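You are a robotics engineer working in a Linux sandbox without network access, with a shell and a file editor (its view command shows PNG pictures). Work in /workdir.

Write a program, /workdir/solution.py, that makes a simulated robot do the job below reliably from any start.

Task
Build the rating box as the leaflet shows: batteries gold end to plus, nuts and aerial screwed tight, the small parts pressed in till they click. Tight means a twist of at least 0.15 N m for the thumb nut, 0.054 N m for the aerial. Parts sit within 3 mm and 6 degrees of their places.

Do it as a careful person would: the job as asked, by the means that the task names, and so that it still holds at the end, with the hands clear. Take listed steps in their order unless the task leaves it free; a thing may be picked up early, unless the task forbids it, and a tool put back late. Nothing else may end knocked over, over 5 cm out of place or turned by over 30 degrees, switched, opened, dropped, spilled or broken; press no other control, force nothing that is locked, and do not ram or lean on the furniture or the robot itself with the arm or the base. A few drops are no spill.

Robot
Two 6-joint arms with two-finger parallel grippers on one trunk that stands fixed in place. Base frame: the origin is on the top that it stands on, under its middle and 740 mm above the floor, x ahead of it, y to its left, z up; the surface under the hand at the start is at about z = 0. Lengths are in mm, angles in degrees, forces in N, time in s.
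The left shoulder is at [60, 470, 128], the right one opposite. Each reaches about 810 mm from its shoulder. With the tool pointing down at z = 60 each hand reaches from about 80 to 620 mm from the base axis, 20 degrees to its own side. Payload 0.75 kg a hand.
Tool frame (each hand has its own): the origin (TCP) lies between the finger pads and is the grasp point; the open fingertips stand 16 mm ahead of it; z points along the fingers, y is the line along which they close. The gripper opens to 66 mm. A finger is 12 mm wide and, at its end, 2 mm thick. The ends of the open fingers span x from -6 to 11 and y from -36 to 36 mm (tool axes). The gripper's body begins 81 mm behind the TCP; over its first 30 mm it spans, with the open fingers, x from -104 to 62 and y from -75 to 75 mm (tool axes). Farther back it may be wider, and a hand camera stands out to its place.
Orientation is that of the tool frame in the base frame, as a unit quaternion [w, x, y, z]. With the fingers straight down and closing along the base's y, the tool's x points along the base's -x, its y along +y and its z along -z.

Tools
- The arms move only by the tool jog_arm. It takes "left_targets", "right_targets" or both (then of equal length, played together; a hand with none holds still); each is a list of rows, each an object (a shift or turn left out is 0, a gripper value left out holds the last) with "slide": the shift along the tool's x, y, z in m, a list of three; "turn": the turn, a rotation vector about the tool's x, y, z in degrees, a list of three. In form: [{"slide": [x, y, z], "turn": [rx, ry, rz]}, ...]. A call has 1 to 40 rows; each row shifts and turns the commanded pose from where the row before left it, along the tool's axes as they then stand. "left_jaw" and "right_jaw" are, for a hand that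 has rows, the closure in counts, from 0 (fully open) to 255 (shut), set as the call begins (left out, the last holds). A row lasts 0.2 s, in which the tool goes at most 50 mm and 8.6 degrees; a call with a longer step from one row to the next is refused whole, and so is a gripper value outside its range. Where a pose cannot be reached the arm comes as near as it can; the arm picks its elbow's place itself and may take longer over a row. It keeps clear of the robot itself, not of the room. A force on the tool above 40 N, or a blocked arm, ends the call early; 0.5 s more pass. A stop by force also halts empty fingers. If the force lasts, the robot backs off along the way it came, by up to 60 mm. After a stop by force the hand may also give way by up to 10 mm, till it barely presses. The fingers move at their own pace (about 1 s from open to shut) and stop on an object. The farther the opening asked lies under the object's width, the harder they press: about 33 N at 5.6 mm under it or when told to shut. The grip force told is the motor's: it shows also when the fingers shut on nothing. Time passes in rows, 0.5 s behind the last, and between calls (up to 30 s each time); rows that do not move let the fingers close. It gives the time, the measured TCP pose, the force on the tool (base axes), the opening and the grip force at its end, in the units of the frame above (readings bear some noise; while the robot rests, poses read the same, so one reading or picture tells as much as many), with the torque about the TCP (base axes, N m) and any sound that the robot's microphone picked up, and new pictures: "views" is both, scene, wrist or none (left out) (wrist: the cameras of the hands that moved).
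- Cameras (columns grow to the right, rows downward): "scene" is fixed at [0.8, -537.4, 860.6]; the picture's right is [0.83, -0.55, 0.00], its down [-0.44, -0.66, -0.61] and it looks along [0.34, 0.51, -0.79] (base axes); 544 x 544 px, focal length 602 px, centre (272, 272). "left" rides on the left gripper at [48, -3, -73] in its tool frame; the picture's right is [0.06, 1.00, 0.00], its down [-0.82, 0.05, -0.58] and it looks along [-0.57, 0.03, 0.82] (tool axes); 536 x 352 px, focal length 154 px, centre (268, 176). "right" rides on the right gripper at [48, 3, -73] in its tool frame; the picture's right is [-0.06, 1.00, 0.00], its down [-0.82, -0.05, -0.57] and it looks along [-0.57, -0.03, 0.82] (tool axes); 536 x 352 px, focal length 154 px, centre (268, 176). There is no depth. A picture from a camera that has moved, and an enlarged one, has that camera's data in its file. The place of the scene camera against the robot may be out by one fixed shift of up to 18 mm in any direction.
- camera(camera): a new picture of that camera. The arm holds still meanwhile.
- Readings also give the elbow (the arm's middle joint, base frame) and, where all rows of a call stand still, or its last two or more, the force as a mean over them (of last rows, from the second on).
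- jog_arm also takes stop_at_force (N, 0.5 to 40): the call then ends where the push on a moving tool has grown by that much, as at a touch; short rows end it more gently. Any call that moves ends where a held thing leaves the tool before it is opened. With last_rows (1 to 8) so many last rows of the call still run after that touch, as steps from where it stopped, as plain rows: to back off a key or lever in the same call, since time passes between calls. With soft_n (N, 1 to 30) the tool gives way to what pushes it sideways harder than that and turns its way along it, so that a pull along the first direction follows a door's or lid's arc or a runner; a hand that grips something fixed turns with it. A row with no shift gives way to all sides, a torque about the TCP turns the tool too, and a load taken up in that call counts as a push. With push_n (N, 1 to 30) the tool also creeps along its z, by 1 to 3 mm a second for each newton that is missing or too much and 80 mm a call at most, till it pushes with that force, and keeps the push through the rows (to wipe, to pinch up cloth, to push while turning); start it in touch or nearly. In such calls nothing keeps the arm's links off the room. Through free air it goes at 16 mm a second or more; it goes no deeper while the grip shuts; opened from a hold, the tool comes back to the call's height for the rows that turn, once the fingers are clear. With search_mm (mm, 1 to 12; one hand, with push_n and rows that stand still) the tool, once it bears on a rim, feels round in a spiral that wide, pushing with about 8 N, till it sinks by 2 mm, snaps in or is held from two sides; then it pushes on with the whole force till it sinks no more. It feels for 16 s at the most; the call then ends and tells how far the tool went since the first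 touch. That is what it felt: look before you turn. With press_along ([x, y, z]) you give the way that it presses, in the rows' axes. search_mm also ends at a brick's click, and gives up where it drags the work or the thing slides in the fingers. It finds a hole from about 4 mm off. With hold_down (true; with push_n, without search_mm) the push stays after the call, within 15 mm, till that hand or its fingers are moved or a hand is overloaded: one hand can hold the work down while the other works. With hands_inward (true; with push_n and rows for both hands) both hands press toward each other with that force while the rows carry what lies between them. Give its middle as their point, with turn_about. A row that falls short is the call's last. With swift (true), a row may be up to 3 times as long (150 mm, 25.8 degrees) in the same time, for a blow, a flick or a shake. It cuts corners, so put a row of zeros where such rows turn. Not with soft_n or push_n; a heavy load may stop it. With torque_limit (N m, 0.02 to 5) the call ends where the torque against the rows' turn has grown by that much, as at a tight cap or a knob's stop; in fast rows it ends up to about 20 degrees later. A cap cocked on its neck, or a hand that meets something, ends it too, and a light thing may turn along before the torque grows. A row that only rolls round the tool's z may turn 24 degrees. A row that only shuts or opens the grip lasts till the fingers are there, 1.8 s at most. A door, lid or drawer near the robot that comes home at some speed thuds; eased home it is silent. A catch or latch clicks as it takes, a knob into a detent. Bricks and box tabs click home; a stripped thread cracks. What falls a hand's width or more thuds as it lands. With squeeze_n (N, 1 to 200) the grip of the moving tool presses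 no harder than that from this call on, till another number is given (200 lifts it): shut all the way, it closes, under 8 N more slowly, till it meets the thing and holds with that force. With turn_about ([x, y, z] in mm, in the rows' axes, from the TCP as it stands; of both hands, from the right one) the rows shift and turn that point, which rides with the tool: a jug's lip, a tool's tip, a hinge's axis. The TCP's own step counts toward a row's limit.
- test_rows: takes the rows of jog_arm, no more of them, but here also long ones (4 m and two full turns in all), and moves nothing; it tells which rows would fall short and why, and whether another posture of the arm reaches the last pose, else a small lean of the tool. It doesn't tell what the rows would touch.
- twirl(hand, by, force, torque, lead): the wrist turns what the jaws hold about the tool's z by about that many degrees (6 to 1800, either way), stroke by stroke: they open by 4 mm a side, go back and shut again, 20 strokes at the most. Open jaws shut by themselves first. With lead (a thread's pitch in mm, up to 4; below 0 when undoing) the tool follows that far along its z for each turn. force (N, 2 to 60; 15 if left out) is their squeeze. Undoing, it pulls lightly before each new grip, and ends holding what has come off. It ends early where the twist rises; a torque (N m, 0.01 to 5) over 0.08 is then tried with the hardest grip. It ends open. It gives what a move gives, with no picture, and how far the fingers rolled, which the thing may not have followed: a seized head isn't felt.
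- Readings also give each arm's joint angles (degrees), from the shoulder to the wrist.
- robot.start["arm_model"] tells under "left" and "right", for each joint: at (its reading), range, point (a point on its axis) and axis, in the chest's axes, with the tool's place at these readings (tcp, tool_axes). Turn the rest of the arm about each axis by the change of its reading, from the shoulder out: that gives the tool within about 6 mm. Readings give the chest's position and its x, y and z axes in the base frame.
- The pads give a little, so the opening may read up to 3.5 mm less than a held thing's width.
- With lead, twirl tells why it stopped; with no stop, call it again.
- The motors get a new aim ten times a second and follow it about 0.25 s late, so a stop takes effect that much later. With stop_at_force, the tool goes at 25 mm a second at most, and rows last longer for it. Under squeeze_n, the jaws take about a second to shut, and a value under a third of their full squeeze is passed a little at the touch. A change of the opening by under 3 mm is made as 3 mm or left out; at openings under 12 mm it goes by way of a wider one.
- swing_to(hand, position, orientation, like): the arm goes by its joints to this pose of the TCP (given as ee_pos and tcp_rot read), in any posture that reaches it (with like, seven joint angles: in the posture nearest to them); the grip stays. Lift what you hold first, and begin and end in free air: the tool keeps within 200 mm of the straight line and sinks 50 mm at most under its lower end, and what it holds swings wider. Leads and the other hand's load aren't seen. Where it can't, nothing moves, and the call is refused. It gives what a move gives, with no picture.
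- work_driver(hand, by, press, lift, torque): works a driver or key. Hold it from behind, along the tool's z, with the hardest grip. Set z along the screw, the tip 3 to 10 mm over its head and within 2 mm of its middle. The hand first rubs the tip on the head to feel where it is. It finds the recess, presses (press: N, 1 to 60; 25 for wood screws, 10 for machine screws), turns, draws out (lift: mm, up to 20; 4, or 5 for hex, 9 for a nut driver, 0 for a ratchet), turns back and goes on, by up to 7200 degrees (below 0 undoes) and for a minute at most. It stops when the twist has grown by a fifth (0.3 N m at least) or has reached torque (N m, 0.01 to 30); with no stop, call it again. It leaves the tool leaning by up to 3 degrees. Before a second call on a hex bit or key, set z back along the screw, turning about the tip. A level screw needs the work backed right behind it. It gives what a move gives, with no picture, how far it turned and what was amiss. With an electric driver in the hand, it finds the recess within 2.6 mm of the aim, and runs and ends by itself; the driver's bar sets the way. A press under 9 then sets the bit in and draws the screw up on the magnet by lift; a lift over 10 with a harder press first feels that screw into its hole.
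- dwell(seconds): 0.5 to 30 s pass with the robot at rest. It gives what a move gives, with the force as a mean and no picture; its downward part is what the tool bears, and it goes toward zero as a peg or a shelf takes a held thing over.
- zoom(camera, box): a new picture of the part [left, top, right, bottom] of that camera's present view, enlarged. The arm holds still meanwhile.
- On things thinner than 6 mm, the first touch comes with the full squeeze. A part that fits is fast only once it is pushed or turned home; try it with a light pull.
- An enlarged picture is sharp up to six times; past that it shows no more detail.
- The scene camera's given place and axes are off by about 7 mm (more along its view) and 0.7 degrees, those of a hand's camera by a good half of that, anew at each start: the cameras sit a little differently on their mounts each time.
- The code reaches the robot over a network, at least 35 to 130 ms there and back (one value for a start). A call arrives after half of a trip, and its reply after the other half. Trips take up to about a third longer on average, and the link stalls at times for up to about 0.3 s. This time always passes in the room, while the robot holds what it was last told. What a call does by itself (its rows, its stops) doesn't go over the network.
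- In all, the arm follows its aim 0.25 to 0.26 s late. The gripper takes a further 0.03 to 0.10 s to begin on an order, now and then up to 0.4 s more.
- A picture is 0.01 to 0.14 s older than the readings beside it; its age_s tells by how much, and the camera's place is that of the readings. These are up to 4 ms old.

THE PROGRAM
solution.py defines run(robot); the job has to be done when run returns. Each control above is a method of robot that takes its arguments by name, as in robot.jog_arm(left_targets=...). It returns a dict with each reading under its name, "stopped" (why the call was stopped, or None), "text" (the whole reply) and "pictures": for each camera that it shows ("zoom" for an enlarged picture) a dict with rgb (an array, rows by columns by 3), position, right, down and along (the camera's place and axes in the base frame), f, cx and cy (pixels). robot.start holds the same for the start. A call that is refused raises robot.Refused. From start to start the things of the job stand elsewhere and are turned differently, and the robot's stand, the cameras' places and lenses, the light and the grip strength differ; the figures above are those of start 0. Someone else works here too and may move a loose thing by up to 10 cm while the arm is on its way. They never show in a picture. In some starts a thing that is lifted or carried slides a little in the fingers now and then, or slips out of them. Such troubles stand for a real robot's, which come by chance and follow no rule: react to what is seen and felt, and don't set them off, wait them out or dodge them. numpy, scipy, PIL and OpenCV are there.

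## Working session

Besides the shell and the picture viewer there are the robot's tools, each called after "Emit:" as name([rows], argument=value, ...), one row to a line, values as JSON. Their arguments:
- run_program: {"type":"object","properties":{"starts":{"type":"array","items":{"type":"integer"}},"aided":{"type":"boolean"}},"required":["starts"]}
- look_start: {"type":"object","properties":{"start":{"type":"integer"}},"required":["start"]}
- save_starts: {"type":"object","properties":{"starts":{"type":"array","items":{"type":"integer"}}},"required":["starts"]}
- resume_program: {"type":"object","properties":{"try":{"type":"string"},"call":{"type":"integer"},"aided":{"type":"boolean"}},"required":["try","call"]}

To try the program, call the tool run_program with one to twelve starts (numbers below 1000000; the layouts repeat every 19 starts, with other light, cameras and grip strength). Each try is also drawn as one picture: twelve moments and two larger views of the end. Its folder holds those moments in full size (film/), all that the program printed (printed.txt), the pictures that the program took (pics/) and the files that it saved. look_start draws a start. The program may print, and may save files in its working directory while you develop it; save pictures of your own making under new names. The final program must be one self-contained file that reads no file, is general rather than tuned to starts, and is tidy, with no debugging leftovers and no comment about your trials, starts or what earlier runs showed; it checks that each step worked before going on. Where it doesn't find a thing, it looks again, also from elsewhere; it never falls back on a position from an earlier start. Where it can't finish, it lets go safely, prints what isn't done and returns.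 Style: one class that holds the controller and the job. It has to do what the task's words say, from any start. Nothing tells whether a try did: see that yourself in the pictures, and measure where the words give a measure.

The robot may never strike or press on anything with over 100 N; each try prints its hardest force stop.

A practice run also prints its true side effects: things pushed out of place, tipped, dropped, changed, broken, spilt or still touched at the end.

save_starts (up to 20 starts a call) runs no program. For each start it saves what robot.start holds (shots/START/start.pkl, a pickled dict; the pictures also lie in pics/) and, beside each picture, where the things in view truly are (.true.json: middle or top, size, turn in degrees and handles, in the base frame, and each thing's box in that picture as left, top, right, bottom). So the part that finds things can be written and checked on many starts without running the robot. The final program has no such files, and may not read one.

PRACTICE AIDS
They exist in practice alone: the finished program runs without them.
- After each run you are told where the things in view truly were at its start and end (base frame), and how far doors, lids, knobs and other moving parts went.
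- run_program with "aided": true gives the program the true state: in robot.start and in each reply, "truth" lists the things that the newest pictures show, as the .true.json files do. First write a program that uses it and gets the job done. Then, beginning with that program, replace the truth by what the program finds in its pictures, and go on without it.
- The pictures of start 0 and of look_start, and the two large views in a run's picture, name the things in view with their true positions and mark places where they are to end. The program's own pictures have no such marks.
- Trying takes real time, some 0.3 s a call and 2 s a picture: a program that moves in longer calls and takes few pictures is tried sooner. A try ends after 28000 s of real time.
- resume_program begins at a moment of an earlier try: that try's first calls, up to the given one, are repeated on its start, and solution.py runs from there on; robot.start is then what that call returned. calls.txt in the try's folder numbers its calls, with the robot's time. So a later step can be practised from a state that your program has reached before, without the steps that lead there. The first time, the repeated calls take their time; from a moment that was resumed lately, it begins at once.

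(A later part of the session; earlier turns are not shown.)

```bash
cd /workdir; cat src/a_head.py src/b_shapes.py
```

```text
"""Builds the rating box with two soft arms, guided by the cameras on the hands."""
import functools
import itertools
import math
from types import SimpleNamespace

import cv2
import numpy as np
from scipy.linalg import block_diag
from scipy.spatial.transform import Rotation

# Lengths are in mm, angles in degrees, forces in N. Poses are 4 x 4 matrices.

# ---------------------------------------------------------------- poses


def rotation(vector):
    """The rotation matrix of a rotation vector."""
    return cv2.Rodrigues(np.radians(np.asarray(vector, float)))[0]


def turn_of(matrix):
    """The rotation vector of a rotation matrix or pose."""
    return Rotation.from_matrix(matrix[:3, :3]).as_rotvec(degrees=True)


def pose(x=0.0, y=0.0, z=0.0, rx=0.0, ry=0.0, rz=0.0):
    """A shift together with a rotation vector."""
    out = np.eye(4)
    out[:3, :3] = rotation((rx, ry, rz))
    out[:3, 3] = x, y, z
    return out


def twist_of(matrix):
    """The six numbers that pose() makes this pose from."""
    return np.concatenate([matrix[:3, 3], turn_of(matrix)])


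def inverse(matrix):
    out = np.eye(4)
    out[:3, :3] = matrix[:3, :3].T
    out[:3, 3] = -out[:3, :3] @ matrix[:3, 3]
    return out


def carry(matrix, points):
    return np.asarray(points, float) @ matrix[:3, :3].T + matrix[:3, 3]


def shifted(matrix, x=0.0, y=0.0, z=0.0):
    """The pose moved along the base axes."""
    return pose(x, y, z) @ matrix


def heading(matrix):
    return math.degrees(math.atan2(matrix[1, 0], matrix[0, 0]))


def wrap(angle):
    return (angle + 180.0) % 360.0 - 180.0


def norm(vector):
    return float(np.linalg.norm(vector))


def cheapest(options):
    """The option with the lowest cost, which is the first item of each."""
    return min(options, key=lambda option: option[0], default=(math.inf,))


def pointing_down(x, y, z, yaw=0.0, pitch=0.0):
    """A tool pose with the fingers down; pitch leans it about the closing axis."""
    return pose(x, y, z, rz=yaw) @ pose(ry=180.0 + pitch)


# ---------------------------------------------------------------- the arms

SIDE = {"left": 1.0, "right": -1.0}
OTHER = {"left": "right", "right": "left"}
SHOULDER = {"left": np.array([60.0, 470.0, 128.0]), "right": np.array([60.0, -470.0, 128.0])}
UPPER_ARM = (59.55, 300.0)
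FOREARM = 300.0
WRIST_TO_TCP = 199.7
JOINT_LOW = np.array([-170.0, -100.0, 20.0, -170.0, -100.0, -168.0])
JOINT_HIGH = np.array([170.0, 67.0, 172.0, 170.0, 122.0, 168.0])
FRICTION = np.array([0.35, 0.68, 0.33, 0.12, 0.12, 0.38])  # lag of a moving joint behind its aim
SAG = np.array([0.0, 0.13, 0.08, 1.0, 1.5, 0.0])  # degrees for each N m of weight
GIVE = np.array([0.75, 0.17, 0.28, 0.75, 0.6, 1.0])  # degrees for each N m that a push adds
FULL_OPENING = 66.0
FINGERTIP = 16.0


def arm_frames(hand, q):
    """The tool's pose at these joint angles, and a point and the direction of each axis."""
    side = SIDE[hand]
    shoulder = SHOULDER[hand]
    waist = rotation((0, 0, -side * q[0]))
    elbow = shoulder + waist @ rotation((0, q[1], 0)) @ (UPPER_ARM[0], 0, UPPER_ARM[1])
    forearm = waist @ rotation((0, q[1] + q[2] - 90, 0))
    wrist = elbow + FOREARM * forearm[:, 0]
    rolled = forearm @ rotation((-side * q[3], 0, 0))
    palm = rolled @ rotation((0, q[4], 0)) @ rotation((-side * q[5], 0, 0))
    tool = np.eye(4)
    tool[:3, :3] = palm[:, ::-1] * (-1, 1, 1)
    tool[:3, 3] = wrist + WRIST_TO_TCP * palm[:, 0]
    points = np.array([shoulder, shoulder, elbow, wrist, wrist, wrist])
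    axes = np.array([(0, 0, -side), waist[:, 1], waist[:, 1], -side * forearm[:, 0],
                     rolled[:, 1], -side * palm[:, 0]])
    return tool, points, axes


def tool_at(hand, q):
    return arm_frames(hand, q)[0]


def joints_at(hand, tool, near=None):
    """The elbow-up joint angles for a tool pose, or None if it is too far."""
    side = SIDE[hand]
    x, y, z = tool[:3, 3] - WRIST_TO_TCP * tool[:3, 2] - SHOULDER[hand]
    upper = math.hypot(*UPPER_ARM)
    span = math.sqrt(x * x + y * y + z * z)
    if not 20.0 < span < upper + FOREARM:
        return None
    lift = math.atan2(z, math.hypot(x, y))
    at_shoulder = math.acos((upper ** 2 + span ** 2 - FOREARM ** 2) / (2 * upper * span))
    at_wrist = math.acos((FOREARM ** 2 + span ** 2 - upper ** 2) / (2 * FOREARM * span))
    q1 = -side * math.degrees(math.atan2(y, x))
    q2 = math.degrees(math.atan2(UPPER_ARM[1], UPPER_ARM[0]) - lift - at_shoulder)
    q3 = math.degrees(at_wrist - lift) + 90 - q2
    forearm = rotation((0, 0, -side * q1)) @ rotation((0, q2 + q3 - 90, 0))
    palm = forearm.T @ (tool[:3, 2::-1] * (1, 1, -1))
    q4 = -side * math.degrees(math.atan2(palm[1, 0], -palm[2, 0]))
    q5 = math.degrees(math.acos(np.clip(palm[0, 0], -1, 1)))
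    q6 = -side * math.degrees(math.atan2(palm[0, 1], palm[0, 2]))
    q = np.array([q1, q2, q3, q4, q5, q6])
    if near is not None:
        flipped = np.array([q1, q2, q3, wrap(q4 + 180), -q5, wrap(q6 + 180)])
        q = min((q, flipped), key=lambda option: norm(wrap(option - near)))
        q = near + wrap(q - near)
    return q


def weight_torques(hand, q):
    """What the arm's own weight puts on each joint, in N m."""
    tool, points, axes = arm_frames(hand, q)
    masses = ((0.8, 0.3 * points[1] + 0.7 * points[2], 2), (0.75, 0.45 * points[2] + 0.55 * points[3], 3),
              (0.9, carry(tool, (-15, 0, -105)), 6))
    torques = np.zeros(6)
    for mass, centre, joints in masses:
        arms = (centre - points[:joints]) / 1000
        torques[:joints] += 9.81 * mass * (arms[:, 0] * axes[:joints, 1] - arms[:, 1] * axes[:joints, 0])
    return torques


def joint_effects(hand, q):
    """How the tool shifts and turns, in base axes, for a degree at each joint."""
    tool, points, axes = arm_frames(hand, q)
    return np.vstack([np.radians(np.cross(axes, tool[:3, 3] - points)).T, axes.T])


def read_joints(hand, reply):
    """The joint angles that agree best with the rounded readings of joints and tool."""
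    q = np.delete(np.array(reply[hand + "_joint angles"], float), 2)
    w, x, y, z = reply[hand + "_tcp_rot"]
    tool = tool_at(hand, q)
    turn = turn_of(Rotation.from_quat([x, y, z, w]).as_matrix() @ tool[:3, :3].T)
    miss = np.concatenate([reply[hand + "_ee_pos"] - tool[:3, 3], turn])
    weights = np.array([0.5, 0.5, 0.5, 0.9, 0.9, 0.9])
    effects = joint_effects(hand, q) * weights[:, None]
    return q + np.linalg.solve(effects.T @ effects + np.eye(6), effects.T @ (miss * weights))


def levered(effects, offset):
    """Shifts and turns of a frame, as they show at a point this far from its origin."""
    return np.vstack([effects[:3] + np.radians(np.cross(effects[3:].T, offset)).T, effects[3:]])


def rows_between(hand, start, end, pace):
    """The rows of jog_arm that lead straight from one set of joint angles to another."""
    count = 1
    while True:
        tools = [tool_at(hand, q) for q in np.linspace(start, end, count + 1)]
        steps = np.array([twist_of(inverse(one) @ two) for one, two in zip(tools, tools[1:])])
        excess = max(np.linalg.norm(steps[:, :3], axis=1).max() / pace, np.linalg.norm(steps[:, 3:], axis=1).max() / 8.3)
        if excess <= 1:
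            return [{"slide": (step[:3] / 1000).tolist(), "turn": step[3:].tolist()} for step in steps]
        count = math.ceil(count * excess)


def jaw_counts(opening):
    return int(np.clip(255 * (1 - opening / FULL_OPENING), 0, 255))


def camera_pose(shot):
    out = pose(*shot["position"])
    out[:3, :3] = Rotation.from_matrix(np.array([shot["right"], shot["down"], shot["along"]], float).T).as_matrix()
    return out


# ---------------------------------------------------------------- shapes


def block(colour, x, y, z, edges="tv"):
    """A box. Its edges to look for: t top rim, b bottom rim, v uprights, h rim of a hole."""
    low, high = np.array([x, y, z], float).T
    return SimpleNamespace(round=False, low=low, high=high, colour=colour, edges=edges)


def drum(colour, radius, z, edges="tbv", at=(0.0, 0.0)):
    """A cylinder along z."""
    solid = block(colour, (at[0] - radius, at[0] + radius), (at[1] - radius, at[1] + radius), z, edges)
    solid.round, solid.radius, solid.centre = True, radius, np.array(at, float)
    return solid


def about(middle, half):
    return middle - half, middle + half


def on(height):
    """The z range of a mark or a hole drawn on a face."""
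    return height - 0.5, height + 0.02


def corners(low, high):
    return np.array([(x, y, z) for x in (low[0], high[0]) for y in (low[1], high[1]) for z in (low[2], high[2])])


def rim_points(solid, top):
    """Points whose hull is the solid, cut off at this height."""
    if not solid.round:
        return corners(solid.low, (*solid.high[:2], top))
    angles = np.linspace(0, 2 * math.pi, 12, endpoint=False)
    rim = solid.centre + solid.radius * np.column_stack([np.cos(angles), np.sin(angles)])
    return np.array([(*point, z) for point in rim for z in (solid.low[2], top)])


def bounds(shape):
    return np.min([solid.low for solid in shape], 0), np.max([solid.high for solid in shape], 0)


def bulk_of(shape):
    """Points all through the box round a shape."""
    return np.mgrid[tuple(slice(one, two, (2 + int((two - one) / 12)) * 1j) for one, two in zip(*bounds(shape)))].reshape(3, -1).T


def middle_of(shape, placed):
    return carry(placed, np.mean(bounds(shape), 0))


def first_hit(shape, origins, rays):
    """How many ray lengths away each ray enters the shape (inf if never), and which solid."""
    rays = np.where(np.abs(rays) < 1e-9, 1e-9, rays)
    origins = np.broadcast_to(origins, rays.shape)
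    depths = np.empty((len(shape), len(rays)))
    for index, solid in enumerate(shape):
        one, two = (solid.low - origins) / rays, (solid.high - origins) / rays
        enter, leave = np.minimum(one, two).max(1), np.maximum(one, two).min(1)
        if solid.round:
            offset = origins[:, :2] - solid.centre
            square = (rays[:, :2] ** 2).sum(1)
            middle = -(offset * rays[:, :2]).sum(1) / square
            half = np.sqrt(np.maximum(middle ** 2 - ((offset ** 2).sum(1) - solid.radius ** 2) / square, 0))
            enter, leave = np.maximum(enter, middle - half), np.minimum(leave, middle + half)
        depths[index] = np.where((leave > enter) & (leave > 0), enter, np.inf)
    return depths.min(0), depths.argmin(0)


def hidden(shape, points, eye):
    """Which points the shape hides from the eye, all in the shape's frame."""
    rays = points - eye
    return first_hit(shape, eye, rays)[0] < 1 - 0.7 / np.linalg.norm(rays, axis=1)


def distance_to(shape, points):
    """The distance of each point from the shape, below zero inside it."""
    nearest = np.full(len(points), np.inf)
    for solid in shape:
        gaps = np.maximum(solid.low - points, points - solid.high)
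        if solid.round:
            gaps = np.column_stack([np.hypot(*(points[:, :2] - solid.centre).T) - solid.radius, gaps[:, 2]])
        nearest = np.minimum(nearest, np.linalg.norm(np.maximum(gaps, 0), axis=1) + np.minimum(gaps.max(1), 0))
    return nearest


def along_line(start, end, step):
    """Points along a line, each followed by the line's direction."""
    start, end = np.asarray(start, float), np.asarray(end, float)
    length = norm(end - start)
    count = int(np.clip(length / step, 1, 110))
    shares = (np.arange(count)[:, None] + 0.5) / count
    return np.hstack([start + shares * (end - start), np.tile((end - start) / length, (count, 1))])


def outline(shape, eye, step):
    """Points, directions and the edge's number along the edges that the eye can see, in the shape's frame."""
    edges = []
    for solid in shape:
        rims = [z for flag, z in (("t", solid.high[2]), ("h", solid.high[2]), ("b", solid.low[2])) if flag in solid.edges]
        if solid.round:
            way = eye[:2] - solid.centre
            facing = math.atan2(way[1], way[0])
            arc = 1.7 if "h" in solid.edges else math.pi
            count = int(np.clip(2 * arc * solid.radius / step, 6, 48))
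            angles = facing + arc * (2 * (np.arange(count) + 0.5) / count - 1)
            cos, sin, zero = np.cos(angles), np.sin(angles), np.zeros(count)
            lines = [np.column_stack([solid.centre[0] + solid.radius * cos, solid.centre[1] + solid.radius * sin,
                                      zero + z, -sin, cos, zero]) for z in rims]
            graze = math.acos(min(1.0, solid.radius / norm(way)))
            feet = [solid.centre + solid.radius * np.array([math.cos(angle), math.sin(angle)])
                    for angle in (facing - graze, facing + graze)]
        else:
            feet = corners(solid.low, solid.high)[[0, 2, 6, 4], :2]
            lines = [along_line((*feet[i - 1], z), (*feet[i], z), step) for z in rims for i in range(4)]
        if "v" in solid.edges:
            lines += [along_line((*foot, solid.low[2]), (*foot, solid.high[2]), step) for foot in feet]
        edges += [np.column_stack([line, np.full(len(line), len(edges) + number)]) for number, line in enumerate(lines)]
    edges = np.vstack(edges)
    return edges[~hidden(shape, edges[:, :3], eye)]


def finger_edges(opening):
    """The edges of both fingers that show against the table, in the tool's frame."""
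    lines = []
    for side in (-1, 1):
        for start, end, step in (((9.3, 2.8, 13.7), (15.2, 16.2, -16.2), 2.0), ((7.4, -0.1, 16.0), (0.5, -0.1, 16.0), 1.0),
                                 ((-2.1, 0.2, 13.0), (-17.7, 4.6, -29.7), 2.5)):
            ends = (np.array([start, end]) + (0, opening / 2, 0)) * (1, side, 1)
            lines.append(along_line(*ends, step))
    return np.pad(np.vstack(lines), ((0, 0), (0, 1)))


def finger_core(lines, opening):
    """For each point on a finger's edge, a point well inside that finger."""
    return np.column_stack([np.full(len(lines), 2.0), np.sign(lines[:, 1]) * (opening / 2 + 6), np.full(len(lines), -8.0)])


def finger_slices(opening, side, heights):
    """The corners of a finger's cross sections at these z of the tool."""
    points = []
    for z in heights:
        back = FINGERTIP - z
        points += [(x, side * (opening / 2 + y), z) for x in (-1.0 - 0.365 * back, 8.9 + 0.2 * back)
                   for y in (0.1 * back, 1.8 + 0.447 * back)]
    return np.array(points)


def finger_root(opening, side):
    return corners((-30.0, opening / 2 + 6, -62.0), (28.0, opening / 2 + 60, -44.0)) * (1, side, 1)


def finger_blocks(opening, held):
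    """Blocks round the fingers, in the frame of the thing that they hold in this pose."""
    pieces = [carry(inverse(held), finger_slices(opening, side, span)) for side in (-1, 1) for span in ((17, 10), (10, 0), (0, -20))]
    return [block("any", *zip(piece.min(0), piece.max(0))) for piece in pieces]


def gripper_points(opening):
    """Points on the fingers, the gripper's body and the camera, in the tool's frame."""
    parts = []
    for side in (-1, 1):
        slices = finger_slices(opening, side, (16, 13, 10, 6, 2, -3, -9, -16, -24, -33, -44))
        parts += [slices, (slices[0::4] + slices[2::4]) / 2, (slices[1::4] + slices[3::4]) / 2,
                  np.clip(finger_root(opening, side), -75, 75)]
    body = np.mgrid[-104:62.1:16.6, -75:75.1:18.75, -111:-80:30].reshape(3, -1).T
    body = body[(np.abs(body[:, 0] + 4) < 40) | (np.abs(body[:, 1]) < 40)]  # it is a cross, not a box
    wrist = np.mgrid[-45:46:45, -45:46:45, -240:-139:50].reshape(3, -1).T
    return np.vstack(parts + [body, wrist, [(55, 0, -68)]])


# ---------------------------------------------------------------- the things of the job

DECK = 9.3  # top of the chassis plate
ROOF = 43.7  # top of the hood, from its own foot
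STUDS = (-152.0, 152.0)
CELLS = (-108.1, -44.1)
BUTTON_COLOURS = ("red", "orange", "yellow", "green", "blue")
BUTTON_HOLES = tuple(-74.0 + 35.0 * index for index in range(5))
ROW = 4.0  # y of the hood's row of holes
LEAFLET_LEAN = 60.0
KNOB_SHAFT, LENS_HOLE, AERIAL_STUD = -113.3, 98.0, 122.0
RADIO_SOCKET, BUZZER_SOCKET = -24.3, 28.0

SHAPES = {
    "chassis": [block("dark", (-172, 172), (-36, 36), (0, DECK))]
    + [block("dark", about(x, 11.8), (-24.5, 24.5), (DECK, 12.2), "") for x in STUDS]
    + [drum("metal", 3.0, (12, 64.2), "v", (x, 0)) for x in STUDS]
    + [drum("pale", 4.1, (DECK, 20), "tv", (x, y)) for x in (16, 104) for y in (-14, 14)]
    + [drum("pale", 2.0, (20, 26), "v", at) for at in ((16, -14), (104, 14))]
    + [block("metal", about(x + end, 1.35), (-6.05, 6.05), (DECK, 24.4), "t") for x in CELLS for end in (-27.4, 27.4)]
    + [block("red", about(x + 21.1, 4.4), about(-16.2, 4.4), on(DECK), "t") for x in CELLS],
    "hood": [block("pale", (-167.2, 167.2), (-28.1, 28.1), (0, ROOF))]
    + [drum("dark", 10.1, on(ROOF), "h", (x, ROW)) for x in BUTTON_HOLES]
    + [drum("dark", 3.3, on(ROOF), "h", (x, 0)) for x in STUDS]
    + [drum("dark", 4.6, on(ROOF), "h", (LENS_HOLE, ROW)),
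       drum("brass", 2.5, (ROOF, 53), "v", (AERIAL_STUD, ROW)),
       drum("metal", 2.85, (ROOF, 55), "tv", (KNOB_SHAFT, ROW)),
       block("dark", (-91.3, 83.3), (-24, -13.4), on(ROOF), "t")],
    "leaflet": [block("pale", (0, 297), (-210, 210), (-3, 0))],
    "board": [block("green", (-52, 52), (-21, 21), (0, 2), "t"),
              drum("any", 2.6, on(2), "h", (-44, -14)), drum("any", 2.6, on(2), "h", (44, 14)),
              block("dark", about(RADIO_SOCKET, 11.4), (-5.55, 5.55), (2, 7.6), "tb"),
              block("any", about(RADIO_SOCKET, 9.3), (-3.3, 3.3), on(7.6), ""),
              block("dark", about(2, 6), (-6, 6), (2, 3.5), "t"),
              drum("dark", 6.2, (2, 8), "tbv", (BUZZER_SOCKET, 0))],
    "battery": [drum("blue", 7, (-24.9, 9.7)), drum("brass", 7, (9.7, 24.1), "tv")],
    "radio": [block("dark", (-9, 9), (-3, 3), (0, 6), ""), block("blue", (-13, 13), (-11, 11), (6, 8), "tb"),
              block("metal", (-12.15, 12.15), (-10.1, 10.1), (8, 16), "tv")],
    "buzzer": [drum("dark", 3.4, (0, 5.4), "v"), drum("dark", 8.8, (5.4, 15)), drum("pale", 1.7, on(15), "t")],
    "nut": [drum("brass", 7.1, (0, 7.3), "v"), drum("brass", 10.8, (7.3, 18)), drum("any", 2.8, on(18), "t")],
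    "knob": [drum("dark", 10.3, (0, 17.1)), drum("metal", 8.05, (17.1, 18.4), "t")],
    "lens": [drum("pale", 8.05, (5.2, 15.8)), drum("pale", 5.5, (15.8, 20), ""),
             drum("dark", 4.5, (1.4, 5.2), "bv"), drum("dark", 3.3, (0, 1.4), "b")],
    "aerial": [drum("dark", 7.5, (0, 27.4)), drum("dark", 4.1, (27.4, 72), "tv"), drum("dark", 3.0, (72, 75), "t")],
    "mast": [drum("dark", 52, (0, 55)), drum("dark", 35, (55, 900))],
    "arm base": [drum("dark", 120, (0, 70)), drum("dark", 92, (70, 100)), drum("dark", 50, (100, 170))],  # as the arm keeps off it
}
SHAPES["closed box"] = ([block("pale", (-167.2, 167.2), (-28.1, 28.1), (0, ROOF), "tbv"), block("dark", (-172, 172), (-36, 36), (-DECK, 0))]
                        + SHAPES["hood"][1:] + [drum("metal", 3.0, (ROOF, 54.9), "v", (x, 0)) for x in STUDS])
SHAPES.update({colour: [drum(colour, 9.5, (0, 11), "v"), drum(colour, 13.2, (11, 19.3)), drum(colour, 10.5, (19.3, 23.6), "t")]
               for colour in BUTTON_COLOURS})

OWN_COLOUR = {"chassis": "dark", "hood": "pale", "board": "green", "battery": "blue", "radio": "pale",
              "buzzer": "dark", "nut": "brass", "knob": "dark", "lens": "pale", "aerial": "dark",
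              **{colour: colour for colour in BUTTON_COLOURS}}
LARGE = ("chassis", "hood", "board")
ROUND = ("battery", "buzzer", "nut", "knob", "lens", "aerial") + BUTTON_COLOURS
KINDS = ("chassis", "hood", "board", "battery", "battery", "radio", "buzzer", "nut", "nut") + BUTTON_COLOURS + ("knob", "lens", "aerial")
ON_HOLDERS = ("board", "battery", "aerial")
LAID_OUT = {"board": pose(z=18), "battery": pose(z=15, ry=90), "lens": pose(z=20, rx=180),
            "aerial": pose(z=4)}

# How each thing is held: the height on it of the point between the pads, and that point in the tool's frame.
HOLDS = {"hood": (31, (2, 0, 2)), "board": (1, (3, 0, 11)), "battery": (0, (3, 0, 12.5)), "radio": (11, (3, 0, 11.5)),
         "buzzer": (10, (3, 0, 11)), "nut": (12.6, (1, 0, 8)), "knob": (10, (3, 0, 10)), "lens": (12.5, (3, 0, 15)),
         "aerial": (24, (1.3, 0, 12)), **{colour: (16, (3, 0, 14)) for colour in BUTTON_COLOURS}}
# How far above its seat each part first meets its base, and how far above it a loose part comes to rest once it is in.
ENTRIES = {"battery": (10.5, 5.5), "board": (6, 0), "radio": (6, 3.5), "buzzer": (5.5, 1), "hood": (15, 0), "nut": (11.2, 7),
           "knob": (11.5, 1), "lens": (5.2, 1), "aerial": (9.3, 3), **{colour: (11, 2) for colour in BUTTON_COLOURS}}
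SURELY_IN = {"aerial": 2.5, "radio": 1.8}  # heights under which these are in; above them it takes a search to tell
CLICKING = ("battery", "radio", "buzzer", "knob", "lens") + BUTTON_COLOURS
PASSABLE = ("radio", "buzzer", "nut", "knob", "lens") + BUTTON_COLOURS  # from hand to hand
# For each screwed part: the twist that counts as tight (N m), the thread's pitch, and the degrees a row at which it is run down.
THREADS = {"nut": (0.15, 1.25, 22.0), "aerial": (0.054, 1.0, 6.0)}
PITCHES = (0, -10, 10, -15, 15, -20, 20, -26, -32, 35, -44, -55)


def variants(kind, placed):
    """The poses that are as good as this one."""
    return [placed @ pose(rz=spin) for spin in range(0, 360, 15 if kind in ROUND else 180 if kind == "radio" else 360)]


def stands(kind, placed):
    """Whether it is a round thing with its axis upright."""
    return kind in ROUND and abs(placed[2, 2]) > 0.95


def grips_of(kind, placed):
    """Ways to hold a thing that lies in this pose: a name for the grip, its drawback, the thing's pose spun to suit it, the tool's pose."""
    height, pad = HOLDS[kind]
    point = carry(placed, (0, 0, height))
    standing = stands(kind, placed)
    if kind == "board" and point[2] < 4:  # too thin to be taken by its edges off the table
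        point, pad = carry(placed, (RADIO_SOCKET, 0, 5.2)), (3, 0, 14)
    elif kind in ROUND and kind != "battery" and not standing:
        pad = (3, 0, 12)
    if kind in ROUND:
        across = np.cross(placed[:3, 2], (0, 0, 1))
    else:
        across = placed[:3, int(kind != "radio" or abs(placed[2, 1]) < abs(placed[2, 0]) + 0.2)]
    along = math.degrees(math.atan2(across[1], across[0])) + 90
    for turn in range(0, 360, 15 if standing else 180 if kind in ("hood", "board", "aerial") else 90):
        crosswise = turn % 180 == 90 and not standing
        yaw = turn if standing else along + turn
        closing = placed[:3, :3].T @ rotation((0, 0, yaw - 90 * crosswise))[:, 1]
        spun = placed @ pose(rz=math.degrees(math.atan2(-closing[0], closing[1]))) if kind in ROUND else placed
        at = middle_of(SHAPES[kind], placed) if crosswise else point
        back = np.maximum(pad, (0, 0, FINGERTIP + 2.5 - at[2]))
        roll = 0 if standing or crosswise else math.degrees(math.asin(np.clip(across[2], -0.55, 0.55))) * (1 if turn else -1)
        for pitch in PITCHES:
            yield (pitch, standing or yaw), 12.0 * crosswise, spun, pose(*at, rz=yaw) @ pose(rx=roll) @ pointing_down(0, 0, 0, 0, pitch) @ pose(*-back)
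    if kind == "board" and placed[2, 2] > 0.9:  # where room is short, by the round socket from any side
        for yaw, pitch in itertools.product(range(0, 360, 30), (0, -10, 10)):
            tool = pointing_down(*carry(placed, (BUZZER_SOCKET, 0, 5.5)), along + yaw, pitch) @ pose(-3, 0, -14)
            yield (pitch, yaw, "socket"), 5.0, placed, tool


def upright_grip(kind):
    """The tool's pose in the frame of a standing thing that it holds from straight above."""
    height, pad = HOLDS[kind]
    return pointing_down(0, 0, height) @ pose(*np.negative(pad))


def span_of(kind, grip):
    """Where along the closing axis the two fingers meet a thing with this grip, the tool's pose in the thing's frame."""
    face, wide = np.mgrid[-1:9.1:1, 0:1, -16:14.1:2].reshape(3, -1).T, FULL_OPENING / 2
    depths = [first_hit(SHAPES[kind], carry(grip, face + (0, wide * side, 0)), np.tile(-side * grip[:3, 1], (len(face), 1)))[0].min()
              for side in (-1, 1)]
    return (wide - np.minimum(depths, wide)) * (-1, 1)


def width_of(kind, grip):
    return np.ptp(span_of(kind, grip))


def resting(kind, turn):
    """The pose of a thing that is turned so and touches the table."""
    points = np.vstack([rim_points(solid, solid.high[2]) for solid in SHAPES[kind]])
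    return shifted(turn, *-middle_of(SHAPES[kind], turn)[:2], -carry(turn, points)[:, 2].min())


def laid_out(kind):
    return [LAID_OUT.get(kind, pose())]


def any_rest(kind):
    """All the ways in which a thing may lie: as it was laid out, or on a side of its hull that is under its middle."""
    if kind in ("chassis", "hood"):
        return [pose()]
    shape = SHAPES[kind]
    volumes = [np.prod(solid.high - solid.low) for solid in shape]
    middle = np.average([(solid.low + solid.high) / 2 for solid in shape], 0, volumes)
    leans = np.radians(np.arange(181))
    rests = laid_out(kind) + [resting(kind, pose(rx=130))] * (kind == "lens")
    for axis in (0, 1) if kind == "radio" else (0,):
        points = np.vstack([corners(solid.low, solid.high) for solid in shape]) - middle
        heights = (np.outer(np.sin(leans), points[:, axis]) - np.outer(np.cos(leans), points[:, 2])).max(1)
        padded = np.pad(heights, 1, "reflect")
        for lean in np.flatnonzero((heights < padded[:-2]) & (heights <= padded[2:])):
            rest = resting(kind, pose(rx=lean) if axis else pose(ry=lean))
            if all(abs(rest[2, 2] - other[2, 2]) + abs(rest[2, 0] - other[2, 0]) + abs(rest[2, 3] - other[2, 3]) / 30 > 0.15 for other in rests):
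                rests.append(rest)
    return rests


def safe_rests(kind, lay):
    """The ways in which a thing may be put down: as it is fitted, on its head, or as it last lay."""
    turns = [pose(ry=90)] if kind == "battery" else [] if kind == "lens" else [pose(rz=heading(lay))]
    if kind in PASSABLE:
        turns.append(pose(rx=180))
    if all(abs(lay[2, :3] @ turn[2, :3]) < 0.9 for turn in turns) and kind != "battery":
        turns.append(lay)
    step = 6 if kind == "hood" else 30
    return [pose(rz=yaw) @ resting(kind, turn) for turn in turns for yaw in range(0, 360, 360 if stands(kind, turn) else step)]


def on_table(kind, shift, turn):
    """How far the pose of a thing on the table may be out, given that for its place and heading."""
    lean = 0.7 if kind in ("battery", "aerial") else 0.05
    return shift, shift, 1.0 if kind in ON_HOLDERS else 0.2, lean, lean, turn


# The leaflet's steps: what goes where on which base.
STEPS = ([("battery", "chassis", pose(x, 0, 20.8, ry=90)) for x in CELLS]
         + [("board", "chassis", pose(60, 0, 20)), ("radio", "board", pose(RADIO_SOCKET, 0, 2)),
            ("buzzer", "board", pose(BUZZER_SOCKET, 0, 2.6)), ("hood", "chassis", pose(z=DECK))]
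         + [("nut", "hood", pose(x, 0, ROOF)) for x in STUDS]
         + [(colour, "hood", pose(x, ROW, ROOF - 11)) for colour, x in zip(BUTTON_COLOURS, BUTTON_HOLES)]
         + [("knob", "hood", pose(KNOB_SHAFT, ROW, ROOF + 0.6)), ("lens", "hood", pose(LENS_HOLE, ROW, ROOF - 5.2)),
            ("aerial", "hood", pose(AERIAL_STUD, ROW, ROOF))])
```

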